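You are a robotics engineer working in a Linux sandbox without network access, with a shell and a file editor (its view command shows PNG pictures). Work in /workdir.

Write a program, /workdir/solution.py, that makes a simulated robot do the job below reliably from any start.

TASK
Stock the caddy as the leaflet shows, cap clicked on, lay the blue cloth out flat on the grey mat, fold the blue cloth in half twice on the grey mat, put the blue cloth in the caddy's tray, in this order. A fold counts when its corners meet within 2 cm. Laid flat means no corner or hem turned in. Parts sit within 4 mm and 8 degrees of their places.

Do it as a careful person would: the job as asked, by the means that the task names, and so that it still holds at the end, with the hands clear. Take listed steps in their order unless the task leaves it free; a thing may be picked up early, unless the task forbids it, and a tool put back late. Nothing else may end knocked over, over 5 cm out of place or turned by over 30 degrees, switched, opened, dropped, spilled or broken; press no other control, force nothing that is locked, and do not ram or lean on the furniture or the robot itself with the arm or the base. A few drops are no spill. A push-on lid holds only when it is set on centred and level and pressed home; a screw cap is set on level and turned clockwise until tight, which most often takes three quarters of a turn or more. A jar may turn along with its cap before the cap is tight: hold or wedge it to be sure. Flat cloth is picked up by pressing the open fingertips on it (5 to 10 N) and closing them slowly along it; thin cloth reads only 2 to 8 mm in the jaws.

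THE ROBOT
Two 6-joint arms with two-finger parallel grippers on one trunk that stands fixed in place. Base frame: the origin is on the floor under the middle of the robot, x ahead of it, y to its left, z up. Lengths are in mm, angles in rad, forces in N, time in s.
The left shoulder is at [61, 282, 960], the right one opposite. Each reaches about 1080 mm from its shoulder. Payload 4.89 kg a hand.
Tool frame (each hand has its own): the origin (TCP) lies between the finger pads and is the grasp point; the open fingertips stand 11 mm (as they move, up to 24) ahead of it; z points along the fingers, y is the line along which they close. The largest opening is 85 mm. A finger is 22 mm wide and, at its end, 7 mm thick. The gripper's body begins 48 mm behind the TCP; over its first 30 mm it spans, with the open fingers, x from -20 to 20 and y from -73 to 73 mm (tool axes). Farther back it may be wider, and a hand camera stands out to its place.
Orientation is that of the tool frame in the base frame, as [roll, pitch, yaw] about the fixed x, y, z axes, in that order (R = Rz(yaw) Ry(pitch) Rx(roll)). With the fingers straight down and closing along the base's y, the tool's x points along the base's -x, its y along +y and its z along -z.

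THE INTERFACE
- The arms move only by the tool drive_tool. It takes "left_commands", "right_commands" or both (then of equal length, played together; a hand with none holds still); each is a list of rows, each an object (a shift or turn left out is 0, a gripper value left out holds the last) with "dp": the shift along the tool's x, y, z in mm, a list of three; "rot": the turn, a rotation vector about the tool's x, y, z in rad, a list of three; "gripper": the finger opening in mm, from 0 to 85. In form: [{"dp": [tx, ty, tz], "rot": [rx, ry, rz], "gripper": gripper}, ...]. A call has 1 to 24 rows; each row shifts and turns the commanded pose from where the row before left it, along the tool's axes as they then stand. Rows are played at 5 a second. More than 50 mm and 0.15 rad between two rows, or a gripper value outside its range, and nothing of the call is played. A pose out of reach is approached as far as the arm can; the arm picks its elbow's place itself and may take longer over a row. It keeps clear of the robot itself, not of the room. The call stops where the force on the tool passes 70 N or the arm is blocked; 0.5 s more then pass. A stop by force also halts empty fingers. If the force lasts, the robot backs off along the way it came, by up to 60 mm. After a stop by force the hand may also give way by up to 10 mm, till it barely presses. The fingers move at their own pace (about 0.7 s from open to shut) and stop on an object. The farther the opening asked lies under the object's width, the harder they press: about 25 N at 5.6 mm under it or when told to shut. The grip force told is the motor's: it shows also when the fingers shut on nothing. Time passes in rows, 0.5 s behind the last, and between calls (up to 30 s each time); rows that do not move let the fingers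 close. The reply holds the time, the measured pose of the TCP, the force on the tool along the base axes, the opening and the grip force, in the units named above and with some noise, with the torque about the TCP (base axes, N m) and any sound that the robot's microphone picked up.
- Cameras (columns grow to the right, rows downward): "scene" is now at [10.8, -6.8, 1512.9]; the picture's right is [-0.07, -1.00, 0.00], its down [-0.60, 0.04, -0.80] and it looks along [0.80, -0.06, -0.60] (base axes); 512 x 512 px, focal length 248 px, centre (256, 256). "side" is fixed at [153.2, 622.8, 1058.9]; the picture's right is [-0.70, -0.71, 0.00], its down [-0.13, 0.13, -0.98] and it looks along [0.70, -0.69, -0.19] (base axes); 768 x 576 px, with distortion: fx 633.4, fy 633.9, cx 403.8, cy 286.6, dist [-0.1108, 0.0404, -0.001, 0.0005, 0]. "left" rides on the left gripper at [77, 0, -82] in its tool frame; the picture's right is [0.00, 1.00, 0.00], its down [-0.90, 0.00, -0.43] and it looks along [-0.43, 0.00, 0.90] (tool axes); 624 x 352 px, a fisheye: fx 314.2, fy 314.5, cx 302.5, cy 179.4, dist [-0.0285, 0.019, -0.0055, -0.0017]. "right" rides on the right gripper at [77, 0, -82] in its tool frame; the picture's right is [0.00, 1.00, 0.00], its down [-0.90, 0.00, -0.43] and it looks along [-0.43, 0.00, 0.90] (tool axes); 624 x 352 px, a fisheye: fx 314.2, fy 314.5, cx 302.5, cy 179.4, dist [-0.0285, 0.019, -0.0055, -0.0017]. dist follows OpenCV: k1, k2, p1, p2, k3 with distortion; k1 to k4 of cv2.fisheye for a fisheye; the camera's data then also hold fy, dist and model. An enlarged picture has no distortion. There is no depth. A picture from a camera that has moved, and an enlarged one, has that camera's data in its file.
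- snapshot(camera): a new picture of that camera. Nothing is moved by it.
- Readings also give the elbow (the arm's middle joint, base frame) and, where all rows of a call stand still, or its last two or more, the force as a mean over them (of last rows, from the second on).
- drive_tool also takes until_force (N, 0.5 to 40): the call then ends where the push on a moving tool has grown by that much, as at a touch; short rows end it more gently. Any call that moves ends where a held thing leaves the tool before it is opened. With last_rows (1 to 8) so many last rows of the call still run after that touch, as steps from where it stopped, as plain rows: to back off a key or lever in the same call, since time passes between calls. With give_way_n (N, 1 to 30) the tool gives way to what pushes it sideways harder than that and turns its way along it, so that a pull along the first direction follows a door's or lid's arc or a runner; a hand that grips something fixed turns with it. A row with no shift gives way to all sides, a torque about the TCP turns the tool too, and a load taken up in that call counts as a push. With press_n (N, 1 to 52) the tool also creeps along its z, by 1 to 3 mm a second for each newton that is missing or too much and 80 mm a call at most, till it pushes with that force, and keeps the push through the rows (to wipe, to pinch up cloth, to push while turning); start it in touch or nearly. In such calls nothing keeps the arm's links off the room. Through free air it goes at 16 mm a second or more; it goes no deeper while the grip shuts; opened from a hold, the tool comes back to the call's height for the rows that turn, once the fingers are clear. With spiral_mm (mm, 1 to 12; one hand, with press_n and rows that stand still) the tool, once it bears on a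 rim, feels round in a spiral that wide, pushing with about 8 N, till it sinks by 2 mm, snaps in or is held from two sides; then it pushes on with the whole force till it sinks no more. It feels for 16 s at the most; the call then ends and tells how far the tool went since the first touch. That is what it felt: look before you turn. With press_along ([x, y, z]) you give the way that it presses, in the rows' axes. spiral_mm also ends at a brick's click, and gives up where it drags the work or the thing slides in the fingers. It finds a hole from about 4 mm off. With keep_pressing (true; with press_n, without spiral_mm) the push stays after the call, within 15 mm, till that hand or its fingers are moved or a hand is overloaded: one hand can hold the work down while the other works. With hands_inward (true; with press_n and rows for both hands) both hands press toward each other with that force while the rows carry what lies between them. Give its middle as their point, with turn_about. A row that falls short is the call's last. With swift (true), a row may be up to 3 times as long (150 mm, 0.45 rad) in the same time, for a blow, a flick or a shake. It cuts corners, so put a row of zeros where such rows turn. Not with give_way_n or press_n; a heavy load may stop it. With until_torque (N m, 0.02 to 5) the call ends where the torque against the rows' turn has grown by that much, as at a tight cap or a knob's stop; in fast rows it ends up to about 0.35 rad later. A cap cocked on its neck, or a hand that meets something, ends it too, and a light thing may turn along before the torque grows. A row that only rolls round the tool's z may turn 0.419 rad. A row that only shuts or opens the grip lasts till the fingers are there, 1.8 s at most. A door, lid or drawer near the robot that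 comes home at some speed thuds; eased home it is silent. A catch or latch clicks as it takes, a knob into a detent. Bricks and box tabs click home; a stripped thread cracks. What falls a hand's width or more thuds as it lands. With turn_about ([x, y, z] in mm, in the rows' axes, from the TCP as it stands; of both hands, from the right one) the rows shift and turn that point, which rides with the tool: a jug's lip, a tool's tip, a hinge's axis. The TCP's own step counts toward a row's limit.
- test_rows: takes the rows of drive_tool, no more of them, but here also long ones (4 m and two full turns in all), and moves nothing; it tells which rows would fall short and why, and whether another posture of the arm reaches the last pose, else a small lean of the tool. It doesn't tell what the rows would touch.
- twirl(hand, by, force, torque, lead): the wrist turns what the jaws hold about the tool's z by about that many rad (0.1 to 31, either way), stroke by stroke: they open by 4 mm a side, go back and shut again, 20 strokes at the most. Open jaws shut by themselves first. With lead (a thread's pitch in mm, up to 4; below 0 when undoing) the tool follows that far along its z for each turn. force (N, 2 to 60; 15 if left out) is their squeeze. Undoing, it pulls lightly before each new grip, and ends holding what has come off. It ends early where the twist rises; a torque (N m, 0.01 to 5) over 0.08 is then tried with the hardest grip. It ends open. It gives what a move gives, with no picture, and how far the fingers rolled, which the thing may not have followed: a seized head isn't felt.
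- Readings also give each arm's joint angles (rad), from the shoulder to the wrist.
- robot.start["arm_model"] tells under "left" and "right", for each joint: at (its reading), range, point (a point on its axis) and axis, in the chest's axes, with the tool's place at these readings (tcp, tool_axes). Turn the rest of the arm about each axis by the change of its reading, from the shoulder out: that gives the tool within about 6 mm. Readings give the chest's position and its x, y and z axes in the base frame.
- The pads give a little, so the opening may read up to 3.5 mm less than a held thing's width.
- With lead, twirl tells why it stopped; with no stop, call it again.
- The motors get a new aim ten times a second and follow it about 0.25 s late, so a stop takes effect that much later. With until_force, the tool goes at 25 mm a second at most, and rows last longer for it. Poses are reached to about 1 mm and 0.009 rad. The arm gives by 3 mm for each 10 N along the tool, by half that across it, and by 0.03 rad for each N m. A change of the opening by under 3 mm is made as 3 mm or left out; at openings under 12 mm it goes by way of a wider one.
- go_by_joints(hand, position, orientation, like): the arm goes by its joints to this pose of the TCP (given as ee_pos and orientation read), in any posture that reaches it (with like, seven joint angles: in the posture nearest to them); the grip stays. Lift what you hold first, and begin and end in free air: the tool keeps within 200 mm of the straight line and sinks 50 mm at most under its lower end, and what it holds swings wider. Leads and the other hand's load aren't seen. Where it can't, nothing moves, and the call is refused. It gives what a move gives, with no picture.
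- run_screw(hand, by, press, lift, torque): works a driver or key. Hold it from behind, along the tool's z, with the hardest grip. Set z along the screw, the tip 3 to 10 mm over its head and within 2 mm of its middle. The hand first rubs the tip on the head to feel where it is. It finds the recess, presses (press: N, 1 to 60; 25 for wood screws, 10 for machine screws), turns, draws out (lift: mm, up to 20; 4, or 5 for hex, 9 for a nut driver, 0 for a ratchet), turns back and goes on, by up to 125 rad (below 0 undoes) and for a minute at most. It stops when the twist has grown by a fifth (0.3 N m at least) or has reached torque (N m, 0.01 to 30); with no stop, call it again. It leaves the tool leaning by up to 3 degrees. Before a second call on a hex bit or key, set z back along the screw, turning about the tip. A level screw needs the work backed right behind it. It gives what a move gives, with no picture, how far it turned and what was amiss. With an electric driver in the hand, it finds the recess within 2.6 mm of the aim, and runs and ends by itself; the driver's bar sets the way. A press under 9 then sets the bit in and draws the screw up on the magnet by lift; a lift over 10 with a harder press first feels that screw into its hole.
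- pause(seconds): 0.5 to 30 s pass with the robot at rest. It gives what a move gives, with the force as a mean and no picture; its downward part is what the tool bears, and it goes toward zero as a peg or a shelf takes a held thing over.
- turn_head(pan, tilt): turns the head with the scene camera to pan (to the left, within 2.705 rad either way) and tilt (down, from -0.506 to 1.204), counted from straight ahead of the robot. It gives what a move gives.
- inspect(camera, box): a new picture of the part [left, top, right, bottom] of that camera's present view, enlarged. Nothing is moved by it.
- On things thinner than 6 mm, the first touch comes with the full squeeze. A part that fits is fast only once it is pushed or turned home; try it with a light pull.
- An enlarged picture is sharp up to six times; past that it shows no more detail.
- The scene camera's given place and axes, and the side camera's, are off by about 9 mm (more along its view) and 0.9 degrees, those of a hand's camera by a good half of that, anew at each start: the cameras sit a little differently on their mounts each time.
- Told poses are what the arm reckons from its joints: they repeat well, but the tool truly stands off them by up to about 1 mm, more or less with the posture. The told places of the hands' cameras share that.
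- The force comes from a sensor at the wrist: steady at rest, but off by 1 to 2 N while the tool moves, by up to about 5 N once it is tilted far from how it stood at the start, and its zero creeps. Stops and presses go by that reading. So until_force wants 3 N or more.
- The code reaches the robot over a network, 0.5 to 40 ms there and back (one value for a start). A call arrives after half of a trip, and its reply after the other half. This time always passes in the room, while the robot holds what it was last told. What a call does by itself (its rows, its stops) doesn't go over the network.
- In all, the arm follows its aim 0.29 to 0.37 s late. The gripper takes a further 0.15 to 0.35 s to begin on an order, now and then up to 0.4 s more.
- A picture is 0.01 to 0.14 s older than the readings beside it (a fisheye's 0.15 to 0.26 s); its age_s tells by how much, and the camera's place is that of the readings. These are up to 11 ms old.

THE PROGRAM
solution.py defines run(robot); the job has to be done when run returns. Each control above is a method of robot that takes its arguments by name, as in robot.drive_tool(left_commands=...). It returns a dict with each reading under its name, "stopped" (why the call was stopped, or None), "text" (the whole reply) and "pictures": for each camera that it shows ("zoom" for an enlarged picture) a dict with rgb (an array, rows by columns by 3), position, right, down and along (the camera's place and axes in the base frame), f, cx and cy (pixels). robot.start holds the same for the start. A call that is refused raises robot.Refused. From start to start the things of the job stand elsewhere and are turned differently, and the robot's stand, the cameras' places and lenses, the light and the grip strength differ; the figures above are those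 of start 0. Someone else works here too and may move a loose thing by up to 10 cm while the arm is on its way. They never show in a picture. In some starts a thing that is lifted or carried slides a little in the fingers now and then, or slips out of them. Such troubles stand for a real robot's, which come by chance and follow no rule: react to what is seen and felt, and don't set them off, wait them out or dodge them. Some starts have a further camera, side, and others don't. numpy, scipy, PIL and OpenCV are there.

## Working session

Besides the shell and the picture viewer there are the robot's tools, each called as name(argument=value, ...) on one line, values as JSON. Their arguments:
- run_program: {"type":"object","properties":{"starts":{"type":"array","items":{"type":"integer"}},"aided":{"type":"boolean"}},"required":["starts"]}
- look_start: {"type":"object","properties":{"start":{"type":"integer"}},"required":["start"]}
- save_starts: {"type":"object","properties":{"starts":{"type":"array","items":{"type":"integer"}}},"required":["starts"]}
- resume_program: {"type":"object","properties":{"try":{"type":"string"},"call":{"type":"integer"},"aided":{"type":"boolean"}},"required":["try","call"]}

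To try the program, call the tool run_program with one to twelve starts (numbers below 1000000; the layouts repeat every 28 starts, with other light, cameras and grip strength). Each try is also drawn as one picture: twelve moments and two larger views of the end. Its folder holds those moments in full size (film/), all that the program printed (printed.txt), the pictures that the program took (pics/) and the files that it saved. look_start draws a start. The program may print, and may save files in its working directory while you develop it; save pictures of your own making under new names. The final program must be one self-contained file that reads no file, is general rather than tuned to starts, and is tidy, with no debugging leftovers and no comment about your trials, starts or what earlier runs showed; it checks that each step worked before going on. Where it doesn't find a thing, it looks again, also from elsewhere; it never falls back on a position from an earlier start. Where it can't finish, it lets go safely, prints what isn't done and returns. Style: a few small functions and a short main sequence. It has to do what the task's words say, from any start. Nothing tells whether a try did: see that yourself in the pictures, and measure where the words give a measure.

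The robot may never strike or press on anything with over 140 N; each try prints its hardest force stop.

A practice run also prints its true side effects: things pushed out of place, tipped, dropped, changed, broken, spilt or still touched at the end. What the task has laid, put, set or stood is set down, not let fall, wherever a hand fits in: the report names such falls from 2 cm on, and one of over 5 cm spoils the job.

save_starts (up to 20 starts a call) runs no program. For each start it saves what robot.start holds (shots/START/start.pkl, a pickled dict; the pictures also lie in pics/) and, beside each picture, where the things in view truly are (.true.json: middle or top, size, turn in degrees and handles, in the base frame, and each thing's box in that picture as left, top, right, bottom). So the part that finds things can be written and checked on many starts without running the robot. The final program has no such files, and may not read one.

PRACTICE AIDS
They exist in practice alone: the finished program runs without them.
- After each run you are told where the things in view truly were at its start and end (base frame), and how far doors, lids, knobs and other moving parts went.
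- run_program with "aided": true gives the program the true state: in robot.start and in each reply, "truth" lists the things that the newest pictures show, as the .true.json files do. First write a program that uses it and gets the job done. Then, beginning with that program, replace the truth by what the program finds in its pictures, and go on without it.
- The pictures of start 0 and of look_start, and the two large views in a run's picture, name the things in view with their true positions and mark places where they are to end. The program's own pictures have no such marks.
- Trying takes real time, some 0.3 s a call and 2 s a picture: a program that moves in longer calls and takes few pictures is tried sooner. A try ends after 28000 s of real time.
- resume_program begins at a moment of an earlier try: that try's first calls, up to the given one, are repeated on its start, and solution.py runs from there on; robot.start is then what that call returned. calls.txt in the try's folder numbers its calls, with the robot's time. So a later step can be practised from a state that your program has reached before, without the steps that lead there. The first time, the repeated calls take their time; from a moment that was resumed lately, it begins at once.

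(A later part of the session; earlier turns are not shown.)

```bash
cd /workdir; cat dev/cl.py dev/st.py dev/hv.py dev/res.py dev/build.sh; python3 dev/cl.py 048_start5 048_start8 048_start10 048_start16 048_start23 048_start24 | cut -c1-200
```

```text
"""cloth digest of logs: python3 dev/cl.py run... ; prints traces with the true corner gaps"""
import sys,re,itertools
import numpy as np
for run in sys.argv[1:]:
    print('==',run); T=None; n=0
    for l in open(f'/workdir/runs/{run}/log.txt'):
        if l.startswith('      T blue'): T=eval(l[l.index('[['):])
        elif l[0].isdigit():
            n=l.split()[0]
            if 'short by' in l or 'blocked' in l or 'left the tool' in l: print('  ',n,l[l.index('!!'):][:150].strip())
        elif re.match(r'## (quad|state|pinch|stretch|kite|gaps|flat|iron|tray)',l):
            s=''
            if T and re.match(r'## (quad|state|gaps|flat|tray)',l):
                c=np.array(T[1]); s=' | true '+str([int(np.linalg.norm(c[i]-c[j])) for i,j in ((0,1),(1,2),(2,3),(3,0),(0,2),(1,3))])+f' open {T[2]} top {T[3]-740:.0f}'
            print(n,re.sub(r'(\d)\.\d+',r'\1',l[3:].strip())[:130] if l[3:7] in('quad','stre','kite') else l[3:].strip()[:130],s)
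"""python3 dev/st.py N run... : the first N head views of the cloth after the heap, per run"""
import cv2,glob,json,sys,re,numpy as np
N=int(sys.argv[1]); rows=[]; W,H=(400,270) if N>3 else (560,380)
for r in sys.argv[2:]:
    fs=[f for f in sorted(glob.glob(f'/workdir/runs/{r}/pics/*zoom.png')) if json.load(open(f[:-4]+'.json'))['position'][2]>1400][2:]
    ims=[]
    for f in fs[:N]:
        im=cv2.imread(f); h,w=im.shape[:2]; b=(im[...,0].astype(int)-im[...,2]>50); b=cv2.morphologyEx(b.astype(np.uint8),cv2.MORPH_OPEN,np.ones((9,9)))
        n,lab,st,_=cv2.connectedComponentsWithStats(b); x,y,ww,hh,_=st[1+np.argmax(st[1:,4])]
        im=im[max(0,y-15):y+hh+15,max(0,x-15):x+ww+15]; s=min(W/im.shape[1],H/im.shape[0]); im=cv2.resize(im,None,fx=s,fy=s,interpolation=cv2.INTER_AREA)
        c=np.zeros((H,W,3),np.uint8); c[:im.shape[0],:im.shape[1]]=im[:H,:W]; cv2.putText(c,r[4:]+' '+f.split('/')[-1][:3],(5,15),0,0.5,(0,255,255),1); ims.append(c)
    rows+=ims+[np.zeros((H,W,3),np.uint8)]*(N-len(ims))
C=4 if N!=3 and N!=5 else N
while len(rows)%C: rows.append(rows[0]*0)
cv2.imwrite('/tmp/a.png',np.vstack([np.hstack(rows[i:i+C]) for i in range(0,len(rows),C)]))
"""python3 dev/hv.py FIRST N run... : hand-camera zooms"""
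import cv2,glob,json,sys,numpy as np
A,N=int(sys.argv[1]),int(sys.argv[2]); rows=[]; W=H=300
for r in sys.argv[3:]:
    fs=[f for f in sorted(glob.glob(f'/workdir/runs/{r}/pics/*zoom.png')) if json.load(open(f[:-4]+'.json'))['position'][2]<1400]
    ims=[]
    for f in fs[A:A+N]:
        im=cv2.imread(f); s=min(W/im.shape[1],H/im.shape[0]); im=cv2.resize(im,None,fx=s,fy=s,interpolation=cv2.INTER_AREA)
        im=(255*(im/255.)**0.7).astype(np.uint8)
        c=np.zeros((H,W,3),np.uint8); c[:im.shape[0],:im.shape[1]]=im[:H,:W]; cv2.putText(c,r[9:]+' '+f.split('/')[-1][:3]+' '+str(np.round(json.load(open(f[:-4]+'.json'))['position'][:2])),(5,15),0,0.5,(0,255,255),1); ims.append(c)
    rows+=ims+[np.zeros((H,W,3),np.uint8)]*(N-len(ims))
C=6
while len(rows)%C: rows.append(rows[0]*0)
cv2.imwrite('/tmp/a.png',np.vstack([np.hstack(rows[i:i+C]) for i in range(0,len(rows),C)]))
"""python3 dev/res.py RUN main.py -> builds solution.py with restore() for that run"""
import sys,re,subprocess
import numpy as np
run,main=sys.argv[1:3]
L=open(f'/workdir/runs/{run}/log.txt').read().split('\n')
tab=next(l for l in L if l.startswith('## table'))
m=[eval(x) for x in re.findall(r'\[[^\]]*,[^\]]*\]',tab)][:3]
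g=next(l for l in L if l.startswith('## gains'))[9:]
def place(l):
    a=re.search(r'\(\[([^\]]*)\], ([-\d.]+)\)',l); return [float(x) for x in a[1].split()],float(a[2])
mats=[place(l) for l in L if l.startswith('## calib')]
mat=(np.mean([x[0] for x in mats],0).tolist(),float(np.mean([x[1] for x in mats])))
cad=[place(l) for l in L if l.startswith('## caddy')][-1]
code=f'''
def restore(robot):
    spy = Spy(robot)
    spy.start = dict(robot.start); spy.start["pictures"] = {{c: robot.snapshot(camera=c)["pictures"][c] for c in ("scene", "left", "right")}}
    rig = Rig(spy)
    rig.mounts = dict(zip(("scene", "left", "right"), map(np.array, {m})))
    rig.gains = {{k: np.array(v) for k, v in {g}.items()}}
    room = Room(Place(np.array({mat[0]}), {mat[1]}), find_table(rig.lens("scene"), {mat[0][2]}))
    room.caddy = Place(np.array({cad[0]}), {cad[1]})
    trace("table", *{m}); trace("gains", {g})
    trace("calib", room.mat); trace("caddy", room.caddy)
    return rig, room
'''
open('/tmp/_res.py','w').write(code+open(main).read())
subprocess.run(['bash','/workdir/dev/build.sh','/tmp/_res.py'])
#!/bin/bash
# usage: build.sh main.py
cd /workdir; : > solution.py
for f in src/*.py dev/spy.py "$@"; do cat $f >> solution.py; printf "\n\n" >> solution.py; done
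python3 -c "import ast;ast.parse(open('solution.py').read())"; wc -l solution.py
== 048_start5
43 flat variant {'rounds': 8, 'inset': 24, 'lean': 0.5, 'in': 24, 'reach': 130, 'uneven': 15, 'share': 0.27} 
45 state 0.227 [149.97 123.99 104.98 249.1 ] [25.11 31.25  9.3  15.67] 
54 pinch {'left': (2.4, 42.0), 'right': (2.4, 41.5)} 
57 stretch 128 267 
67 state 0.709 [269.67 286.07 172.2  282.32] [ 7.   17.13 17.8  23.77]  | true [243, 257, 228, 240, 360, 323] open 0.7 top 28
77 pinch {'right': (2.0, 41.7), 'left': (2.0, 41.3)} 
81 stretch 223 267 
91 state 0.969 [295.93 286.75 289.94 289.86] [4.81 1.94 8.35 8.99]  | true [293, 278, 289, 294, 411, 405] open 0.95 top 19
101 pinch {'right': (2.0, 41.9), 'left': (2.0, 41.9)} 
105 stretch 254 267 
115 state 0.983 [289.   292.64 296.51 294.4 ] [4.23 8.61 3.56 2.34]  | true [295, 288, 291, 293, 415, 410] open 0.97 top 12
115 iron right [ 920.78 -163.03] 
127 state 0.995 [297.02 298.23 290.4  291.92] [4.59 3.33 3.28 1.  ]  | true [291, 295, 295, 290, 420, 407] open 0.99 top 9
131 pinch edge [792.51 118.05] -0.500 
131 pinch edge [ 795.78 -176.99] -1.147 
137 pinch {'left': (2.0, 41.8), 'right': (2.0, 41.9)} 
138 pinch uneven left [794.46 102.55] 134.226 134.000 -0.226 
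139 pinch uneven right [ 795.09 -161.88] 135.839 134.258 -1.581 
149 gaps 1.068 [300.64 155.22 299.24 154.92] [2.07 4.4  1.72 1.47]  | true [293, 8, 297, 5, 301, 289] open 0.52 top 11
152 pinch edge [ 701.09 -190.58] 0.382 
158 pinch left 2.800 41.600 
161 pinch left 0.000 
169 gaps 1.029 [146.44 159.09 143.61 151.83] [3.84 3.17 6.78 5.88]  | true [4, 15, 16, 5, 17, 7] open 0.26 top 33
172 pinch edge [737.22 -35.63] -1.265 
178 pinch right 3.200 42.200 
186 tray [153.47 146.61 151.31 159.8 ] [10.39  3.56  2.6   1.91]  | true [3, 24, 23, 3, 23, 4] open 0.26 top 25
== 048_start8
42 flat variant {'rounds': 8, 'inset': 24, 'lean': 0.5, 'in': 24, 'reach': 130, 'uneven': 15, 'share': 0.36} 
44 state 0.231 [149.15 126.01 107.55 249.2 ] [23.71 30.83  9.43 16.77] 
54 pinch {'left': (2.4, 21.0), 'right': (2.0, 44.8)} 
57 stretch 155 267 
67 state 0.803 [273.17 291.4  217.64 291.  ] [10.92 13.2   7.4  20.25]  | true [244, 269, 253, 245, 376, 337] open 0.8 top 21
77 pinch {'right': (2.0, 44.9), 'left': (1.5, 44.5)} 
81 stretch 246 267 
91 state 0.966 [290.52 286.34 286.4  296.  ] [2.69 5.42 8.16 3.06]  | true [290, 284, 282, 295, 413, 401] open 0.96 top 13
91 iron left [940.37 112.71] 
103 state 0.982 [286.19 296.18 294.47 292.3 ] [2.62 3.8  3.66 3.51]  | true [284, 291, 292, 293, 419, 401] open 0.97 top 12
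107 pinch edge [816.18 140.18] -1.382 
107 pinch edge [ 792.17 -153.05] -0.971 
113 pinch {'left': (2.0, 45.3), 'right': (2.0, 44.5)} 
114 pinch uneven left [814.44 125.11] 130.871 134.097 3.226 
115 pinch uneven right [ 796.95 -138.76] 132.613 129.161 -3.452 
125 gaps 1.072 [156.32 297.09 155.16 302.34] [3.   1.99 2.51 6.76]  | true [6, 295, 8, 294, 301, 288] open 0.49 top 14
128 pinch edge [ 716.99 -188.87] 0.500 
133 pinch left 2.400 44.100 
136 pinch left 0.782 
144 pinch edge [ 716.99 -188.87] 4.971 
150 pinch left 2.900 44.800 
153 pinch left 0.000 
161 gaps 1.021 [156.84 129.99 154.95 155.12] [5.95 2.8  7.37 7.11]  | true [117, 105, 7, 25, 21, 103] open 0.25 top 33
164 pinch edge [737.88 -30.19] -1.088 
170 pinch right 8.400 14.400 
178 tray [150.04 146.53 154.53 149.37] [9.32 4.53 9.25 2.67]  | true [119, 120, 6, 18, 20, 117] open 0.25 top 27
== 048_start10
44 flat variant {'rounds': 8, 'inset': 24, 'lean': 0.5, 'in': 12, 'reach': 138, 'uneven': 15, 'share': 0.27} 
46 state 0.228 [150.53 123.2  105.22 249.71] [25.48 31.25  9.14 15.9 ] 
56 pinch {'left': (2.0, 27.5), 'right': (1.5, 27.7)} 
60 stretch 188 267 
70 state 0.905 [304.73 284.87 248.15 303.54] [14.32  9.47  6.   37.87]  | true [287, 275, 192, 247, 412, 267] open 0.89 top 14
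80 pinch {'right': (2.0, 26.2), 'left': (2.0, 27.1)} 
84 stretch 240 267 
94 state 0.986 [294.56 295.93 292.8  288.84] [7.28 1.49 4.6  3.67]  | true [293, 290, 286, 292, 415, 405] open 0.98 top 12
94 iron left [640.3  121.56] 
106 state 0.991 [296.28 290.33 293.42 294.23] [6.9  1.39 4.28 1.97]  | true [292, 291, 293, 294, 418, 408] open 0.98 top 7
116 pinch {'right': (2.0, 27.4), 'left': (2.0, 27.7)} 
120 stretch 259 267 
130 state 0.972 [293.06 292.83 282.98 296.97] [ 7.01  7.68 10.49  2.42]  | true [280, 294, 294, 290, 415, 404] open 0.96 top 23
130 iron right [ 635.93 -155.03] 
140 iron right [ 928.84 -164.44] 
150 iron left [927.33 128.38] 
158 state 0.997 [296.1  294.66 294.1  293.47] [5.09 4.29 5.35 2.1 ]  | true [293, 292, 292, 289, 416, 409] open 0.98 top 9
162 pinch edge [810.22  79.11] -0.265 
162 pinch edge [ 796.09 -214.61] 0.500 
168 pinch {'left': (2.4, 27.6), 'right': (2.4, 27.9)} 
169 pinch uneven left [809.75  62.47] 135.323 137.806 2.484 
170 pinch uneven right [ 797.34 -198.35] 134.871 132.290 -2.581 
180 gaps 1.038 [299.36 151.18 296.66 149.52] [2.11 4.48 6.5  7.24]  | true [297, 5, 292, 10, 298, 291] open 0.5 top 10
183 pinch edge [ 704.63 -189.38] -0.676 
189 pinch left 6.000 9.000 
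192 pinch left 0.000 
200 gaps 1.044 [152.25 158.24 139.91 155.18] [9.36 4.43 3.2  6.96]  | true [20, 5, 13, 18, 20, 15] open 0.25 top 37
203 pinch edge [740.16 -34.37] 1.324 
   208 !! stopped in row 9 (right hand): the held thing left the tool; the commanded pose is now the measured one |  {'stopped in row 9 (right hand)': 'the h
209 pinch right 3.200 27.700 
217 tray [153.72 150.17 149.17 151.28] [2.84 6.31 6.51 6.69]  | true [29, 5, 8, 28, 28, 8] open 0.26 top 37
== 048_start16
43 flat variant {'rounds': 8, 'inset': 24, 'lean': 0.5, 'in': 24, 'reach': 130, 'uneven': 15, 'share': 0.36} 
45 state 0.233 [150.13 127.6  106.16 249.4 ] [24.4  31.94  8.93 15.13] 
55 pinch {'left': (1.9, 42.8), 'right': (1.9, 42.4)} 
58 stretch 176 267 
68 state 0.916 [276.38 291.71 275.37 289.99] [10.77 10.77  6.59  8.58]  | true [269, 275, 272, 293, 401, 383] open 0.91 top 17
78 pinch {'right': (1.9, 42.4), 'left': (1.9, 43.0)} 
82 stretch 238 267 
92 state 0.985 [291.25 292.28 292.71 294.84] [1.49 5.69 4.   3.34]  | true [294, 282, 291, 294, 417, 403] open 0.97 top 10
96 pinch edge [780.64 120.67] -0.500 
96 pinch edge [ 775.41 -172.85] -0.500 
102 pinch {'left': (1.9, 43.1), 'right': (1.9, 43.2)} 
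103 pinch uneven left [781.56 104.95] 133.032 133.000 -0.032 
104 pinch uneven right [ 777.04 -157.3 ] 131.613 132.065 0.452 
114 gaps 1.072 [153.66 299.47 155.53 301.99] [1.74 2.48 2.71 4.88]  | true [8, 296, 11, 293, 303, 286] open 0.51 top 14
117 pinch edge [ 718.82 -189.74] 0.735 
123 pinch left 2.400 42.800 
126 pinch left 0.835 
134 pinch edge [ 718.82 -189.74] 4.441 
139 pinch left 2.400 42.600 
142 pinch left 0.000 
150 gaps 1.083 [154.21 150.05 156.7  151.05] [3.31 9.66 2.27 9.37]  | true [26, 29, 11, 27, 23, 26] open 0.26 top 38
153 pinch edge [739.7  -43.81] 0.500 
158 pinch right 3.200 42.800 
166 tray [159.91 155.05 146.44 159.75] [ 7.    6.69 10.95  3.92]  | true [28, 41, 16, 23, 21, 32] open 0.26 top 45
== 048_start23
42 flat variant {'rounds': 8, 'inset': 24, 'lean': 0.5, 'in': 24, 'reach': 130, 'uneven': 15, 'share': 0.36} 
44 state 0.227 [151.01 123.47 104.07 250.13] [23.01 32.02  8.18 17.98] 
54 pinch {'left': (2.3, 44.9), 'right': (2.3, 44.8)} 
57 stretch 143 267 
67 state 0.708 [238.34 274.7  200.04 293.83] [ 7.89 10.82  7.88 23.16]  | true [197, 249, 241, 244, 336, 322] open 0.7 top 24
77 pinch {'right': (1.9, 44.8), 'left': (8.0, 42.8)} 
81 stretch 220 267 
91 state 0.965 [295.71 292.87 287.84 282.8 ] [3.06 1.93 6.23 7.62]  | true [292, 279, 280, 295, 408, 401] open 0.96 top 14
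91 iron left [921.96 129.06] 
103 state 0.969 [282.14 294.44 293.05 291.47] [ 1.75  6.47 10.77  3.29]  | true [286, 286, 293, 293, 418, 400] open 0.97 top 10
112 pinch {'right': (1.9, 44.8), 'left': (1.5, 45.0)} 
116 stretch 252 267 
126 state 0.986 [292.81 289.18 295.33 294.44] [2.49 4.44 4.1  3.29]  | true [287, 294, 294, 290, 413, 410] open 0.98 top 9
130 pinch edge [785.91 132.23] 0.088 
130 pinch edge [ 782.82 -159.56] -0.500 
136 pinch {'left': (1.9, 44.7), 'right': (1.9, 44.5)} 
137 pinch uneven left [785.84 116.47] 135.419 136.226 0.806 
138 pinch uneven right [ 783.68 -144.12] 133.419 134.581 1.161 
148 gaps 1.036 [151.1  295.2  151.06 298.58] [4.83 6.41 5.99 4.19]  | true [296, 3, 294, 5, 299, 291] open 0.5 top 10
151 pinch edge [ 714.68 -188.36] -0.324 
156 pinch left 4.600 6.900 
159 pinch left 0.000 
166 gaps 1.027 [143.92 151.78 151.45 151.74] [4.61 5.2  7.87 3.22]  | true [24, 3, 6, 21, 25, 8] open 0.25 top 22
169 pinch edge [736.94 -37.83] 1.853 
175 pinch right 2.700 44.400 
183 tray [146.43 147.78 155.76 151.19] [5.95 2.35 9.17 1.59]  | true [22, 3, 7, 22, 23, 6] open 0.25 top 26
== 048_start24
42 flat variant {'rounds': 8, 'inset': 24, 'lean': 0.5, 'in': 12, 'reach': 138, 'uneven': 15, 'share': 0.27} 
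44 state 0.229 [151.64 123.34 104.92 248.8 ] [24.7  31.7   9.85 16.03] 
54 pinch {'left': (2.0, 27.9), 'right': (2.0, 27.9)} 
57 stretch 178 267 
67 state 0.928 [291.17 290.84 277.96 286.78] [ 3.28 10.97 13.06 32.46]  | true [285, 265, 235, 242, 404, 313] open 0.91 top 17
77 pinch {'right': (2.0, 28.1), 'left': (1.6, 27.7)} 
81 stretch 234 267 
91 state 0.975 [287.33 287.56 294.39 297.11] [2.24 2.71 4.89 6.6 ]  | true [263, 276, 284, 293, 416, 372] open 0.96 top 16
95 pinch edge [808.86 128.67] -1.500 
95 pinch edge [ 784.16 -162.6 ] -1.382 
101 pinch {'left': (2.3, 27.2), 'right': (2.3, 27.3)} 
102 pinch uneven left [808.82 114.07] 131.548 136.903 5.355 
103 pinch uneven right [ 788.07 -148.34] 132.000 131.065 -0.935 
113 gaps 1.065 [157.57 295.99 154.08 301.79] [7.79 2.16 3.53 4.15]  | true [25, 284, 11, 293, 303, 274] open 0.5 top 15
116 pinch edge [ 703.49 -191.05] 0.147 
121 pinch left 2.300 27.900 
124 pinch left 0.000 
132 gaps 1.046 [156.42 148.03 154.53 144.04] [4.49 6.99 3.41 2.63]  | true [23, 30, 10, 14, 15, 25] open 0.26 top 38
135 pinch edge [734.78 -39.41] -0.676 
141 pinch right 5.500 3.400 
149 tray [156.8  152.95 154.51 150.81] [3.46 8.11 7.64 3.57]  | true [18, 24, 12, 13, 12, 19] open 0.26 top 26
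```

```bash
cd /workdir; cat src/00* src/10* src/20* src/50*
```

```text
import copy
from collections import namedtuple

import cv2
import numpy as np
from scipy import ndimage
from scipy.optimize import least_squares
from scipy.spatial.transform import Rotation

MAT_SIDE = 400.0
# ---------------------------------------------------------------- geometry

UP = np.array([0.0, 0.0, 1.0])
Pose = namedtuple("Pose", "p R")
Place = namedtuple("Place", "centre angle")     # a point on the table and a heading


def unit(v):
    v = np.asarray(v, float)
    return v / np.linalg.norm(v, axis=-1, keepdims=True)


def heading(angle):
    return np.array([np.cos(angle), np.sin(angle), 0.0])


def angle_of(v):
    return float(np.arctan2(v[1], v[0]))


def wrap(angle, period=2 * np.pi):
    return (angle + period / 2) % period - period / 2


def turn(vector):
    return Rotation.from_rotvec(vector).as_matrix()


def at_height(p, z):
    return np.array([p[0], p[1], z], float)


def placed(place, local):
    """Points given in a place's own frame, in the base frame."""
    return place.centre + np.asarray(local, float) @ turn(UP * place.angle).T


def facing_down(yaw, lean=0.0):
    """Tool axes with the fingers down. At yaw 0 they close along y and the camera looks ahead;
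    lean swings the fingers about their closing line, away from the camera."""
    return turn(UP * yaw) @ turn([0, np.pi - lean, 0])


def tipped(R, angle, toward):
    """Tool axes R with the fingers swung toward a level direction."""
    return turn(angle * np.cross(toward, UP)) @ R


def grid(centre, half, step):
    """Level points round a centre; rows run along x, columns along y."""
    dx, dy = np.meshgrid(*(np.arange(-h, h + step / 2, step) for h in np.broadcast_to(half, 2)), indexing="ij")
    return centre + np.stack([dx, dy, 0 * dx], -1)


# ---------------------------------------------------------------- pictures

class View:
    """A picture and its camera, corrected by `mount` (shift and turn in the camera's own axes) and colour gains."""

    def __init__(self, data, mount, gains=1.0):
        self.data = data
        self.rgb = (np.asarray(data["rgb"]) * gains).astype(np.float32)
        self.told = Rotation.from_matrix(np.column_stack([data[k] for k in ("right", "down", "along")])).as_matrix()
        self.seat(mount)

    def seat(self, mount):
        self.position = np.asarray(self.data["position"], float) + self.told @ mount[:3]
        self.axes = self.told @ turn(mount[3:])

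    def project(self, points):
        d = self.data
        x, y, z = np.moveaxis((np.asarray(points) - self.position) @ self.axes, -1, 0)
        if d.get("model") == "fisheye":
            r = np.hypot(x, y) + 1e-9
            a = np.minimum(np.arctan2(r, z), 1.6)
            scale = a * np.polyval([*d["dist"][::-1], 1.0], a * a) / r
        else:
            scale = 1 / np.maximum(z, 1e-3)
        return np.stack([d["cx"] + d["f"] * scale * x, d["cy"] + d.get("fy", d["f"]) * scale * y], -1) - 0.5

    def sample(self, points, image=None):
        """The picture's values at points in space; NaN outside it."""
        image = self.rgb if image is None else image
        uv = np.clip(self.project(points), -9, 9999).astype(np.float32)
        count = uv.size // 2
        flat = np.resize(uv.reshape(-1, 2), (-(-count // 1024), 1024, 2))
        values = cv2.remap(image, flat, None, cv2.INTER_LINEAR, borderValue=(np.nan,) * 4)
        return values.reshape(-1, *image.shape[2:])[:count].reshape(uv.shape[:-1] + image.shape[2:])

    def onto(self, points, z):
        """Where the sight lines through points meet the level z."""
        rays = np.asarray(points) - self.position
        return self.position + rays * ((z - self.position[2]) / rays[..., 2])[..., None]

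    def pixel_size(self, points):
        return np.linalg.norm(np.asarray(points) - self.position, axis=-1) / self.data["f"]


def largest(mask):
    count, labels, stats, _ = cv2.connectedComponentsWithStats(mask.astype(np.uint8), connectivity=4)
    return labels == 1 + np.argmax(stats[1:, cv2.CC_STAT_AREA]) if count > 1 else np.zeros_like(mask, bool)


def opened(mask, size):
    disc = cv2.getStructuringElement(cv2.MORPH_ELLIPSE, (size, size))
    return cv2.morphologyEx(mask.astype(np.uint8), cv2.MORPH_OPEN, disc) > 0
# ---------------------------------------------------------------- the robot

HANDS = ("left", "right")
SIDE = {"left": 1.0, "right": -1.0}


class Trouble(Exception):
    """A step has failed for good."""


def tip_ahead(opening):
    """How far the fingertips stand ahead of the TCP."""
    return 11 + 13 * (1 - (opening / 85.0) ** 2.6)


def yaw_of(R):
    return wrap(angle_of(R[:, 1]) - np.pi / 2)


def raised(pose, dz):
    return Pose(pose.p + UP * dz, pose.R)


def between(a, b, t):
    """A pose on the way from a to b; the wrist never turns through its half-turn stop."""
    yaw_a, yaw_b = yaw_of(a.R), yaw_of(b.R)
    A, B = turn(-UP * yaw_a) @ a.R, turn(-UP * yaw_b) @ b.R
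    swing = Rotation.from_matrix(A.T @ B).as_rotvec()
    return Pose(a.p + t * (b.p - a.p), turn(UP * (yaw_a + t * (yaw_b - yaw_a))) @ A @ turn(t * swing))


def row_between(a, b):
    return {"dp": (a.R.T @ (b.p - a.p)).tolist(), "rot": Rotation.from_matrix(a.R.T @ b.R).as_rotvec().tolist()}


def slack(hand, pose):
    """How much reach the arm has to spare at a pose, in mm."""
    fingers = pose.R[:, 2]
    wrist = pose.p - 242 * fingers - [60, 420 * SIDE[hand], 960]
    swing = angle_of(wrist) + SIDE[hand] * np.arcsin(min(1, 127 / np.hypot(*wrist[:2])))
    normal = heading(swing + np.pi / 2)
    joint = wrist - 100 * unit(np.cross(fingers, normal))
    return 803 - np.linalg.norm(joint - normal * (joint @ normal))


def rest_pose(hand):
    return Pose(np.array([600.0, 480 * SIDE[hand], 1100]), facing_down(0))


class Rig:
    """The robot, its latest readings and the seats of its cameras."""

    def __init__(self, robot):
        self.robot = robot
        self.reading = robot.start
        self.sounds = ""
        self.lenses = dict(robot.start["pictures"])
        self.seen_from = {hand: self.pose(hand) for hand in HANDS}
        self.mounts = {camera: np.zeros(6) for camera in ("scene", *HANDS)}
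        self.gains = dict.fromkeys(self.mounts, 1.0)

    def pose(self, hand):
        return Pose(np.array(self.reading[hand + "_ee_pos"], float),
                    Rotation.from_euler("xyz", self.reading[hand + "_orientation"]).as_matrix())

    def width(self, hand):
        return self.reading[hand + "_gripper_width"]

    def squeeze(self, hand):
        return self.reading[hand + "_grasp_force"]

    def heard_click(self):
        return any(word in self.sounds for word in ("snap", "click"))

    def drive(self, rows, **options):
        """Plays rows, given for each hand; tells whether they ran to their end."""
        count = len(next(iter(rows.values())))
        for k in range(0, count, 24):
            commands = {hand + "_commands": rows[hand][k:k + 24] for hand in rows}
            self.reading = self.robot.drive_tool(**commands, **options)
            self.sounds += str(self.reading.get("heard", ""))
            if self.reading["stopped"] or k + 24 < count and any("out of reach" in key for key in self.reading):
                return False
        return True

    def follow(self, *goals, step=40.0, grip=None, exact=False, **options):
        """Moves through goals, each a pose for one or both hands; tells whether the last was reached."""
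        now = {hand: self.pose(hand) for hand in goals[0]}
        rows = {hand: [] for hand in now}
        for goal in goals:
            count = 1
            for hand, pose in goal.items():
                angle = 20 * np.linalg.norm(row_between(now[hand], between(now[hand], pose, 0.05))["rot"])
                count = max(count, np.linalg.norm(pose.p - now[hand].p) / step, angle / 0.13)
            for hand, pose in goal.items():
                way = [between(now[hand], pose, t) for t in np.linspace(0, 1, int(np.ceil(count)) + 1)]
                rows[hand] += [row_between(a, b) for a, b in zip(way, way[1:])]
            now = goal
        for hand in rows:
            rows[hand] += [{}] * (3 if exact else 0)
            if grip is not None:
                rows[hand][0]["gripper"] = float(grip)
        if not self.drive(rows, **options):
            return False
        left = {hand: [row_between(self.pose(hand), pose), {}, {}] for hand, pose in now.items()}
        error = max(max(np.linalg.norm(row["dp"]), 100 * np.linalg.norm(row["rot"])) for row, _, _ in left.values())
        return error < 8 and (not exact or error < 0.5 or self.drive(left))

    def move(self, hand, *poses, **options):
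        return self.follow(*({hand: pose} for pose in poses), **options)

    def grip(self, hands, opening):
        return self.drive({hand: [{"gripper": float(opening)}, {}] for hand in hands})

    def over(self, hand, pose, level):
        """The way to a pose: up to a level, across, and down."""
        now = self.pose(hand)
        return [Pose(at_height(now.p, max(level, now.p[2])), now.R)][:int(now.p[2] < level - 5)] + \
               [Pose(at_height(pose.p, max(level, pose.p[2])), pose.R), pose][:1 + int(pose.p[2] < level - 5)]

    def turn_head(self, pan, tilt):
        self.reading = self.robot.turn_head(pan=float(pan), tilt=float(tilt))
        self.look("scene")

    def lens(self, camera):
        """The camera as it stands now, with its last picture."""
        data = dict(self.lenses[camera])
        if camera in HANDS:
            then, now = self.seen_from[camera], self.pose(camera)
            R = now.R @ then.R.T
            data.update({key: R @ data[key] for key in ("right", "down", "along")})
            data["position"] = now.p + R @ (np.asarray(data["position"]) - then.p)
        return View(data, self.mounts[camera], self.gains[camera])

    def look(self, camera, at=None):
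        """A new picture; enlarged on the points `at`, if they are given."""
        if at is None:
            data = self.lenses[camera] = self.robot.snapshot(camera=camera)["pictures"][camera]
            if camera in HANDS:
                self.seen_from[camera] = self.pose(camera)
        else:
            lens = self.lens(camera)
            uv = lens.project(np.reshape(at, (-1, 3)))
            size = np.array(lens.rgb.shape[1::-1])
            low = np.clip(uv.min(0), 0, size - 60)
            box = np.r_[low, np.clip(uv.max(0), low + 60, size)]
            data = self.robot.inspect(camera=camera, box=[int(v) for v in box])["pictures"]["zoom"]
        return View(data, self.mounts[camera], self.gains[camera])
# ---------------------------------------------------------------- what is on the table

HOVER = 150.0                                   # TCP over the table, with the fingers clear of all parts


class Room:
    def __init__(self, mat, table):
        self.mat, self.table = mat, table
        self.level = mat.centre[2]
        self.caddy = None
        self.cloth = mat.centre                 # where the cloth was last seen or put
        self.tried = []                         # tips of the cloth that were of no use
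        self.lies = {}                          # where each loose part was last seen or put
        self.seated = []
        self.walls, self.heap = [], []          # balls for the leaflet, and for the cloth

    def home(self, part):
        """Where a part belongs."""
        return Lie(placed(self.caddy, at_height(SOCKETS[part.socket], FLOOR + CAP_SEAT * (part is CAP))), UP)

    def balls(self, but=None, paint=None):
        """The parts and the sockets as balls; with a paint, only the pieces that have it."""
        lies = {**self.lies, **{part: self.home(part) for part in self.seated}}
        balls = [ball for part, lie in lies.items() if part is not but for ball in part.balls(lie, paint)]
        if paint in ("white", None):
            balls += [(*placed(self.caddy, at - UP * r), r) for at, (_, r) in zip(SOCKETS, SOCKET_RADII)]
        if paint is None:
            balls += [(*placed(self.caddy, top - UP * 4), 4) for top, _ in OUTLINE]
        return balls

    def level_at(self, p):
        """The height of what lies under a point: the table, or the caddy's floor."""
        x, y, _ = (p - self.caddy.centre) @ turn(UP * self.caddy.angle)
        return self.level + FLOOR * bool(-108 < x < 158 and abs(y) < 108)


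def rest(rig, *hands):
    """Takes hands up and out of the head's view; one that the other was in the way of goes again."""
    for hand in hands * 2:
        if np.linalg.norm(rig.pose(hand).p - rest_pose(hand).p) > 20:
            rig.move(hand, *rig.over(hand, rest_pose(hand), 940), step=48)


def camera_over(hand, target, height, yaws):
    """A pose in reach from which the hand's camera sees a point in the middle of its picture."""
    poses = []
    for lean in (0.0, 0.2, 0.4, 0.6):
        for yaw in yaws:
            R = facing_down(yaw, lean)
            sight = R @ unit([-0.3, 0, 1])
            poses.append(Pose(target + sight * height / sight[2] - R @ [77, 0, -82], R))
    return next((pose for pose in poses if slack(hand, pose) > 0 and pose.p[0] > 450), None)


def sightings(rig, room, first=None):
    """Yields views of the table, each with the middle and reach of the patch that it shows:
    from the head, and then from the hands."""
    patches = [room.mat.centre + [40, dy, 0] for dy in (400, 0, -400, 800, -800)]
    patches = [patch for patch in patches if within(room.table, patch) > 80]
    if first is not None:
        patches.sort(key=lambda patch: np.linalg.norm(patch - first))
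    rest(rig, *HANDS)
    for patch in patches:
        yield rig.look("scene", at=grid(patch + UP * 20, 270, 270)), patch, 270
    for patch in patches:
        hand = "left" if patch[1] > 0 else "right"
        for yaw in (0.0, -SIDE[hand]):
            pose = camera_over(hand, patch, 400, [yaw])
            if pose and rig.move(hand, *rig.over(hand, pose, room.level + 250), grip=85, exact=True):
                yield rig.look(hand), patch, 270
        rest(rig, hand)


def note_clutter(room, view, patch, reach):
    """Notes the cloth, and the foot of the standing leaflet, as things to keep clear of."""
    points = grid(patch + [60, 0, 0], (reach + 60, reach), 6)
    rgb = view.sample(points)
    on_mat = abs((points - room.mat.centre) @ turn(UP * room.mat.angle))[..., :2].max(-1) < MAT_SIDE / 2 + 8
    pale = ndimage.binary_closing((painted("white", rgb) > 0.3) & ~on_mat, iterations=2)
    pale = ndimage.binary_opening(pale, np.ones((25, 6)))
    foot = pale & ~np.roll(pale, 1, 0) & (np.linalg.norm(points - room.caddy.centre, axis=-1) > 210)
    heap = view.onto(points[opened(painted("blue", rgb) > 0.5, 3)][::3], room.level + 22)
    room.heap = [b for b in room.heap if abs(b[1] - patch[1]) > reach] + [np.r_[p, 10] for p in heap]
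    room.walls = [b for b in room.walls if abs(b[1] - patch[1]) > reach] + \
                 [np.r_[p + UP * z, 4] for p in points[foot][::2] for z in range(10, 270, 30)]


def spot(room, part, view, near, reach, lying=False, needed=0.4):
    """Looks for a loose part in one view and notes it; tells how well it fits there, or 0."""
    view = only_table(view, room.table, room.level, room.balls(but=part, paint=part.body))
    near = at_height(near, room.level_at(near))
    lie, score = find_standing(part, view, near, reach)
    if lying and score < 0.55:
        fallen, fit = find_lying(part, view, near, reach)
        lie, score = (fallen, fit) if fit > score + 0.15 else (lie, score)
    trace("spot", part.name, lie, score)
    if score > needed:
        room.lies[part] = lie
    return score * (score > needed)


def survey(rig, room):
    """Looks over the table till all loose parts are found; the clearest sight of each counts."""
    fits = {part: 0.4 for part in SEARCH_ORDER if part not in room.seated}
    room.lies.clear()
    for view, patch, reach in sightings(rig, room):
        from_head = view.position[0] < 300
        if from_head:
            note_clutter(room, view, patch, reach)
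        for part, fit in fits.items():
            if fit < 0.55:
                fits[part] = spot(room, part, view, patch, reach, lying=True, needed=fit) or fit
        if min(fits.values()) > (0.55 if from_head else 0.4):
            return


def survey_caddy(rig, room):
    first = room.caddy.centre if room.caddy else room.mat.centre - [0, 400, 0]
    for view, patch, reach in sightings(rig, room, first):
        caddy, score = find_caddy(view, patch, reach)
        trace("caddy", caddy, score)
        if score > 0.6:
            room.caddy = caddy
            return
    raise Trouble("the caddy is not found")


def touch_table(rig, hand, spot):
    """The table's height, felt with the shut fingertips."""
    start = Pose(spot + UP * (tip_ahead(0) + 45), facing_down(0))
    rig.move(hand, *rig.over(hand, start, spot[2] + 220), grip=0)
    for depth, step in ((100, 5), (8, 1)):
        rig.move(hand, raised(rig.pose(hand), -depth), step=step, until_force=4)
        if not rig.reading["stopped"]:
            raise Trouble("the table is not felt")
        level = rig.pose(hand).p[2] - tip_ahead(0) + 0.3 * max(0, rig.reading[hand + "_wrist_force"][2])
        rig.move(hand, raised(rig.pose(hand), 4))
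    return level


def get_bearings(rig):
    """Finds the mat and the table's height, and by them how the three cameras truly sit."""
    rest(rig, *HANDS)
    for pan, tilt in ((-0.05, 0.72), (0.3, 0.6), (-0.4, 0.6), (0, 0.95)):
        rig.turn_head(pan, tilt)
        mat = guess_mat(rig.lens("scene"))
        if mat is not None:
            break
    else:
        raise Trouble("the mat is not found")
    overview = rig.look("scene", at=grid(mat.centre, 270, 270))
    _, mat, _ = calibrate([overview], mat, [100, 100, 50, 0.3], (3, 0.005))
    mat = Place(at_height(mat.centre, touch_table(rig, "right", placed(mat, (-80, -60, 0)))), mat.angle)
    found = []
    for hand in ("right", "left"):
        views, s = [], SIDE[hand]
        for dx, dy, height, yaw in ((-90, 0, 290, 0), (-150, -120, 165, 1.57), (-150, 160, 165, -1.57),
                                    (30, 150, 165, -2.6), (40, 140, 165, 0)):
            pose = Pose(placed(mat, (dx, s * dy, height)), facing_down(s * yaw))
            if slack(hand, pose) > 0 and rig.move(hand, *rig.over(hand, pose, mat.centre[2] + HOVER), grip=85, exact=True):
                views.append(rig.look(hand))
        rest(rig, hand)
        rig.mounts[hand], place, support = calibrate(views, mat, [50, 50, 0.3, 0.1], (5, 0.009))
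        trace("calib", hand, rig.mounts[hand], place, support)
        if support < 100:
            raise Trouble("the mat's edges are not seen")
        found.append(place)
        rig.gains[hand] = white_balance(views[0], place)
    mat = Place(at_height(np.mean([place.centre for place in found], 0), mat.centre[2]),
                np.mean([place.angle for place in found]))
    rig.mounts["scene"], _, _ = calibrate([overview], mat, [0.3, 0.3, 0.3, 0.001], (9, 0.016))
    rig.gains["scene"] = white_balance(overview, mat)
    return Room(mat, find_table(rig.lens("scene"), mat.centre[2]))
```

```bash
cd /workdir; python3 dev/cl.py 048_start1 048_start12 048_start13 048_start15 048_start17 048_start21 | cut -c1-190
```

```text
== 048_start1
43 flat variant {'rounds': 8, 'inset': 24, 'lean': 0.5, 'in': 24, 'reach': 130, 'uneven': 15, 'share': 0.36} 
45 state 0.228 [149.47 123.88 105.34 249.07] [23.07 31.78  9.1  17.11] 
55 pinch {'left': (3.3, 24.0), 'right': (2.1, 24.7)} 
58 stretch 142 267 
68 state 0.638 [289.4  242.57 275.55 160.58] [10.61  6.88 19.24 12.65]  | true [149, 271, 227, 270, 327, 327] open 0.63 top 25
   73 !!  |  {'left hand out of reach, approached as far as the arm can': 'row 1 (row 1: the arm would meet the other arm; short by 15.0 mm and 0.0 rad)'}
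73 pinch give up [] 
78 state 0.638 [289.11 242.01 275.64 160.9 ] [10.48  7.3  18.79 13.13]  | true [149, 271, 227, 270, 327, 327] open 0.63 top 25
88 pinch {'left': (2.4, 24.5), 'right': (2.4, 24.1)} 
91 stretch 107 267 
101 state 0.576 [283.45 173.56 299.01 173.24] [18.59  8.14 20.65 20.08]  | true [74, 278, 197, 172, 320, 178] open 0.57 top 23
   102 !!  |  {'left hand out of reach, approached as far as the arm can': 'row 14 (row 14: the arm would meet the other arm; short by 4.0 mm and 0.0 rad)'}
102 pinch give up [] 
   103 !!  |  {'right hand out of reach, approached as far as the arm can': 'row 1 (row 1: the arm would meet the other arm; short by 9.0 mm and 0.0 rad)'}
107 state 0.576 [283.15 174.17 299.85 172.83] [18.84  7.9  21.33 20.13]  | true [74, 278, 197, 172, 320, 178] open 0.57 top 23
117 pinch {'left': (8.4, 6.6), 'right': (2.4, 24.8)} 
120 stretch 116 267 
130 state 0.640 [228.53 262.95 176.65 304.12] [27.38  4.49  8.13 17.37]  | true [195, 266, 159, 210, 364, 184] open 0.62 top 29
139 pinch {'right': (2.1, 24.2), 'left': (2.4, 24.8)} 
143 stretch 244 267 
153 state 0.929 [294.82 281.56 288.17 273.18] [3.1  2.73 6.37 6.99]  | true [288, 281, 254, 295, 396, 395] open 0.91 top 21
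153 iron right [ 917.59 -166.73] 
163 iron left [902.09 121.02] 
176 state 0.951 [292.41 283.14 295.86 281.13] [2.81 2.29 6.4  4.13]  | true [289, 289, 247, 293, 387, 403] open 0.93 top 20
   181 !!  |  {'right hand out of reach, approached as far as the arm can': 'row 1 (row 1: the arm would meet the other arm; short by 10.0 mm and 0.0 rad)'}
181 pinch give up [] 
== 048_start12
44 flat variant {'rounds': 8, 'inset': 24, 'lean': 0.5, 'in': 12, 'reach': 138, 'uneven': 15, 'share': 0.36} 
46 state 0.228 [150.74 123.39 105.19 249.94] [23.52 31.98  8.98 17.02] 
56 pinch {'left': (2.0, 18.2), 'right': (2.0, 18.7)} 
59 stretch 155 267 
69 state 0.714 [185.28 290.22 262.77 292.19] [ 3.98 10.71 12.57 42.52]  | true [175, 266, 205, 245, 374, 251] open 0.71 top 23
79 pinch {'right': (6.4, 14.1), 'left': (2.9, 19.5)} 
83 stretch 247 267 
93 state 0.799 [294.46 185.74 312.61 284.18] [ 4.36  2.1  14.25 11.72]  | true [160, 289, 278, 292, 399, 313] open 0.76 top 25
103 pinch {'left': (2.9, 15.6), 'right': (2.0, 18.3)} 
106 stretch 113 267 
116 state 0.638 [308.37 282.59 273.06 144.46] [10.94 58.72 13.48 30.12]  | true [237, 234, 195, 237, 374, 251] open 0.63 top 30
126 pinch {'right': (4.0, 19.4), 'left': (2.3, 20.3)} 
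130 stretch 260 267 
140 state 0.897 [296.1  254.41 287.33 280.57] [ 5.22  2.24  5.62 15.8 ]  | true [234, 273, 285, 294, 402, 363] open 0.87 top 21
150 pinch {'right': (2.3, 19.9), 'left': (2.3, 19.7)} 
154 stretch 265 267 
164 state 0.968 [281.73 287.91 292.37 298.96] [ 3.43 11.26  4.99  4.63]  | true [271, 288, 294, 296, 419, 393] open 0.96 top 13
164 iron right [ 648.59 -147.84] 
176 state 0.986 [288.59 295.66 295.62 292.15] [7.58 3.48 5.24 2.28]  | true [283, 293, 295, 295, 420, 404] open 0.97 top 11
186 pinch {'right': (2.0, 19.2), 'left': (2.3, 19.3)} 
190 stretch 261 267 
200 state 0.969 [282.67 291.37 293.19 297.02] [4.1  8.23 6.15 6.82]  | true [284, 295, 292, 281, 415, 399] open 0.95 top 21
200 iron right [ 914.81 -163.37] 
== 048_start13
43 flat variant {'rounds': 8, 'inset': 24, 'lean': 0.5, 'in': 12, 'reach': 138, 'uneven': 15, 'share': 0.27} 
45 state 0.230 [151.48 123.96 105.89 251.37] [23.98 31.79  7.88 16.79] 
55 pinch {'left': (5.8, 4.3), 'right': (1.9, 26.0)} 
   56 !! stopped in row 4 (left hand): the held thing left the tool; the commanded pose is now the measured one |  {'stopped in row 4 (left hand)': 'the hel
56 pinch give up ['right'] 
68 state 0.374 [333.36 116.52 231.59 158.46] [25.34 15.24 19.84 34.03]  | true [124, 274, 176, 175, 312, 100] open 0.36 top 44
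78 pinch {'left': (6.4, 3.4), 'right': (1.9, 25.6)} 
81 stretch 152 267 
91 state 0.362 [247.76 232.92 173.42 111.22] [31.98 14.77 16.56 25.24]  | true [43, 242, 233, 104, 285, 76] open 0.38 top 22
100 pinch {'right': (1.9, 26.1), 'left': (1.9, 26.1)} 
103 stretch 258 267 
113 state 0.944 [289.78 284.58 282.84 291.84] [ 4.38 24.44 11.99  8.19]  | true [272, 253, 284, 294, 415, 361] open 0.93 top 22
123 pinch {'right': (1.9, 25.1), 'left': (1.9, 26.1)} 
127 stretch 256 267 
137 state 0.962 [295.47 283.69 291.11 293.7 ] [28.27  4.09  8.48  4.81]  | true [270, 268, 292, 284, 411, 376] open 0.96 top 23
   138 !! stopped in row 16 (left hand): the arm was blocked (arm near the other arm); the commanded pose is now the mea |  {'left hand out of reach, approac
138 pinch give up [] 
143 state 0.962 [295.2  283.33 291.32 293.65] [28.16  3.5   8.78  4.68]  | true [270, 268, 292, 284, 411, 376] open 0.96 top 23
   144 !! stopped in row 16 (left hand): the arm was blocked (arm near the other arm); the commanded pose is now the mea |  {'left hand out of reach, approac
144 pinch give up [] 
149 state 0.962 [295.48 283.39 291.2  293.58] [28.09  3.75  8.86  4.9 ]  | true [270, 268, 292, 284, 411, 376] open 0.96 top 23
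   150 !! stopped in row 16 (left hand): the arm was blocked (arm near the other arm); the commanded pose is now the mea |  {'left hand out of reach, approac
150 pinch give up [] 
155 state 0.962 [295.34 283.41 291.28 293.46] [28.14  3.57  7.94  5.01]  | true [270, 268, 292, 284, 411, 376] open 0.96 top 23
   156 !!  |  {'left hand out of reach, approached as far as the arm can': 'row 15 (row 15: the arm would meet the other arm; short by 36.0 mm and 0.035 rad)
156 pinch give up [] 
== 048_start15
44 flat variant {'rounds': 8, 'inset': 24, 'lean': 0.5, 'in': 12, 'reach': 138, 'uneven': 15, 'share': 0.36} 
46 state 0.229 [150.94 123.69 106.41 249.96] [24.27 29.28  9.46 15.44] 
56 pinch {'left': (1.6, 28.0), 'right': (2.4, 27.4)} 
59 stretch 155 267 
69 state 0.696 [183.34 292.31 253.02 288.68] [ 2.93  4.44 10.57 41.91]  | true [181, 277, 193, 243, 379, 248] open 0.69 top 27
79 pinch {'right': (2.0, 27.7), 'left': (2.0, 27.6)} 
83 stretch 265 267 
93 state 0.823 [292.53 180.38 323.84 305.63] [ 4.29  2.61 11.09 14.28]  | true [156, 256, 281, 294, 410, 231] open 0.78 top 20
103 pinch {'right': (8.4, 10.2), 'left': (2.4, 27.7)} 
106 stretch 267 267 
116 state 0.774 [293.25 181.12 310.55 275.51] [4.43 2.72 9.46 7.9 ]  | true [128, 268, 265, 293, 396, 229] open 0.72 top 22
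126 pinch {'left': (8.4, 10.6), 'right': (2.0, 27.8)} 
129 stretch 105 267 
139 state 0.624 [282.68 170.92 273.98 247.55] [59.07  7.36 11.03 16.85]  | true [101, 267, 201, 209, 367, 136] open 0.63 top 37
149 pinch {'right': (2.0, 28.0), 'left': (2.4, 27.6)} 
153 stretch 266 267 
163 state 0.712 [296.66 173.14 283.9  267.56] [ 6.44  5.66  9.47 14.79]  | true [99, 289, 250, 292, 388, 217] open 0.67 top 30
173 pinch {'left': (8.8, 12.6), 'right': (2.0, 27.7)} 
   176 !! stopped in row 15 (left hand): the held thing left the tool; the commanded pose is now the measured one |  {'stopped in row 15 (left hand)': 'the h
176 stretch 143 267 
179 pinch give up ['right'] 
188 state 0.422 [179.83 228.39 145.99 241.29] [27.51  8.98  6.04 17.23]  | true [95, 82, 132, 59, 154, 106] open 0.4 top 25
192 pinch give up [] 
197 state 0.422 [179.81 229.74 146.04 237.97] [25.27  9.69  5.7  16.11]  | true [95, 82, 132, 59, 154, 106] open 0.4 top 25
207 pinch {'left': (2.0, 27.3), 'right': (2.4, 27.4)} 
210 stretch 116 267 
== 048_start17
43 flat variant {'rounds': 8, 'inset': 24, 'lean': 0.5, 'in': 12, 'reach': 138, 'uneven': 15, 'share': 0.27} 
45 state 0.230 [150.34 124.66 106.06 249.99] [24.49 31.68  8.25 16.25] 
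55 pinch {'left': (7.9, 4.1), 'right': (2.4, 29.8)} 
   56 !! stopped in row 4 (left hand): the held thing left the tool; the commanded pose is now the measured one |  {'stopped in row 4 (left hand)': 'the hel
56 pinch give up ['right'] 
68 state 0.401 [420.45 140.34 140.15 241.98] [58.73 31.99 13.55 13.06]  | true [173, 204, 157, 204, 348, 47] open 0.4 top 28
78 pinch {'left': (2.4, 17.2), 'right': (2.9, 32.7)} 
81 stretch 116 267 
91 state 0.368 [272.97 222.7  694.67 282.12] [ 76.66 114.15  84.27 309.7 ]  | true [179, 128, 78, 223, 298, 73] open 0.37 top 33
101 pinch {'right': (2.9, 32.9), 'left': (2.4, 33.2)} 
104 stretch 266 267 
114 state 0.447 [261.89 117.15 373.4  212.94] [35.51 25.92 69.92 28.06]  | true [253, 247, 129, 245, 297, 118] open 0.42 top 31
124 pinch {'left': (3.3, 33.1), 'right': (1.5, 32.8)} 
127 stretch 106 267 
137 state 0.551 [188.03 306.95 186.19 248.43] [22.1  23.29 14.95 20.59]  | true [232, 218, 165, 175, 339, 160] open 0.53 top 34
146 pinch {'right': (2.0, 32.7), 'left': (2.4, 16.5)} 
149 stretch 267 267 
159 state 0.772 [294.81 181.06 308.35 281.2 ] [ 4.79 10.9  13.39  7.85]  | true [273, 293, 106, 290, 396, 233] open 0.74 top 20
169 pinch {'left': (2.9, 9.0), 'right': (1.5, 29.5)} 
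172 stretch 109 267 
182 state 0.687 [287.16 211.19 275.31 226.31] [26.46  7.31 19.27 13.31]  | true [193, 228, 165, 243, 371, 193] open 0.68 top 41
192 pinch {'right': (7.9, 8.5), 'left': (2.0, 31.5)} 
196 stretch 257 267 
206 state 0.862 [296.51 214.45 304.86 296.2 ] [ 3.45  6.67 14.27  4.51]  | true [290, 293, 157, 285, 408, 298] open 0.83 top 17
216 pinch {'right': (2.0, 28.0), 'left': (2.4, 32.6)} 
220 stretch 261 267 
== 048_start21
44 flat variant {'rounds': 8, 'inset': 24, 'lean': 0.5, 'in': 12, 'reach': 138, 'uneven': 15, 'share': 0.27} 
46 state 0.227 [149.98 123.56 105.18 249.32] [24.81 31.58  8.98 15.82] 
56 pinch {'left': (5.5, 5.5), 'right': (1.9, 34.6)} 
60 stretch 191 267 
70 state 0.783 [236.49 285.38 252.49 292.63] [ 4.36  4.29 37.26 52.7 ]  | true [197, 268, 212, 238, 399, 229] open 0.78 top 26
79 pinch {'right': (1.9, 35.2), 'left': (1.9, 34.6)} 
83 stretch 249 267 
93 state 0.903 [298.08 266.63 285.38 270.97] [ 6.93  1.95  2.57 25.99]  | true [230, 276, 265, 293, 388, 364] open 0.86 top 29
102 pinch {'right': (1.9, 34.8), 'left': (3.6, 5.5)} 
106 stretch 250 267 
116 state 0.814 [223.75 289.36 263.99 296.18] [ 5.31  3.87  3.75 10.06]  | true [218, 262, 168, 286, 312, 355] open 0.81 top 21
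126 pinch {'right': (1.9, 34.4), 'left': (1.9, 35.1)} 
130 stretch 253 267 
140 state 0.948 [294.16 271.1  295.4  293.85] [12.99  7.4   5.42  5.01]  | true [286, 289, 270, 289, 408, 394] open 0.94 top 15
140 iron left [630.98 105.94] 
150 iron right [ 657.88 -186.99] 
156 iron right [ 927.99 -163.86] 
163 state 0.973 [296.48 284.52 293.6  294.82] [17.98  7.52  6.09  4.95]  | true [286, 289, 285, 290, 409, 404] open 0.98 top 17
173 pinch {'right': (2.4, 34.9), 'left': (2.9, 6.4)} 
176 stretch 259 267 
186 state 0.992 [291.95 293.01 298.42 294.19] [11.99  7.34  5.36  2.51]  | true [289, 289, 293, 294, 411, 412] open 0.98 top 12
186 iron left [634.85 128.94] 
196 iron right [ 634.36 -163.02] 
208 state 1.002 [291.27 298.25 299.75 294.57] [9.27 4.84 2.5  5.22]  | true [285, 291, 268, 293, 395, 409] open 0.93 top 7
218 pinch {'right': (1.9, 35.0), 'left': (0.0, 21.8)} 
224 pinch {'left': (0.0, 26.4)} 
224 pinch give up ['right'] 
```

```bash
cd /workdir; python3 dev/st.py 4 048_start1 048_start12 048_start15 048_start21 048_start16; cp /tmp/a.png /tmp/b.png; ls runs/048_start16/pics | head -50 | tr '\n' ' '
```

```text
000_left.json 000_left.png 000_right.json 000_right.png 000_scene.json 000_scene.png 000_side.json 000_side.png 004_scene.json 004_scene.png 005_zoom.json 005_zoom.png 014_right.json 014_right.png 018_right.json 018_right.png 023_right.json 023_right.png 027_right.json 027_right.png 031_right.json 031_right.png 036_left.json 036_left.png 040_left.json 040_left.png 045_left.json 045_left.png 049_left.json 049_left.png 053_left.json 053_left.png 055_zoom.json 055_zoom.png 056_zoom.json 056_zoom.png 061_zoom.json 061_zoom.png 062_zoom.json 062_zoom.png 088_zoom.json 088_zoom.png 091_zoom.json 091_zoom.png 092_zoom.json 092_zoom.png 117_zoom.json 117_zoom.png 121_zoom.json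 121_zoom.png 
```

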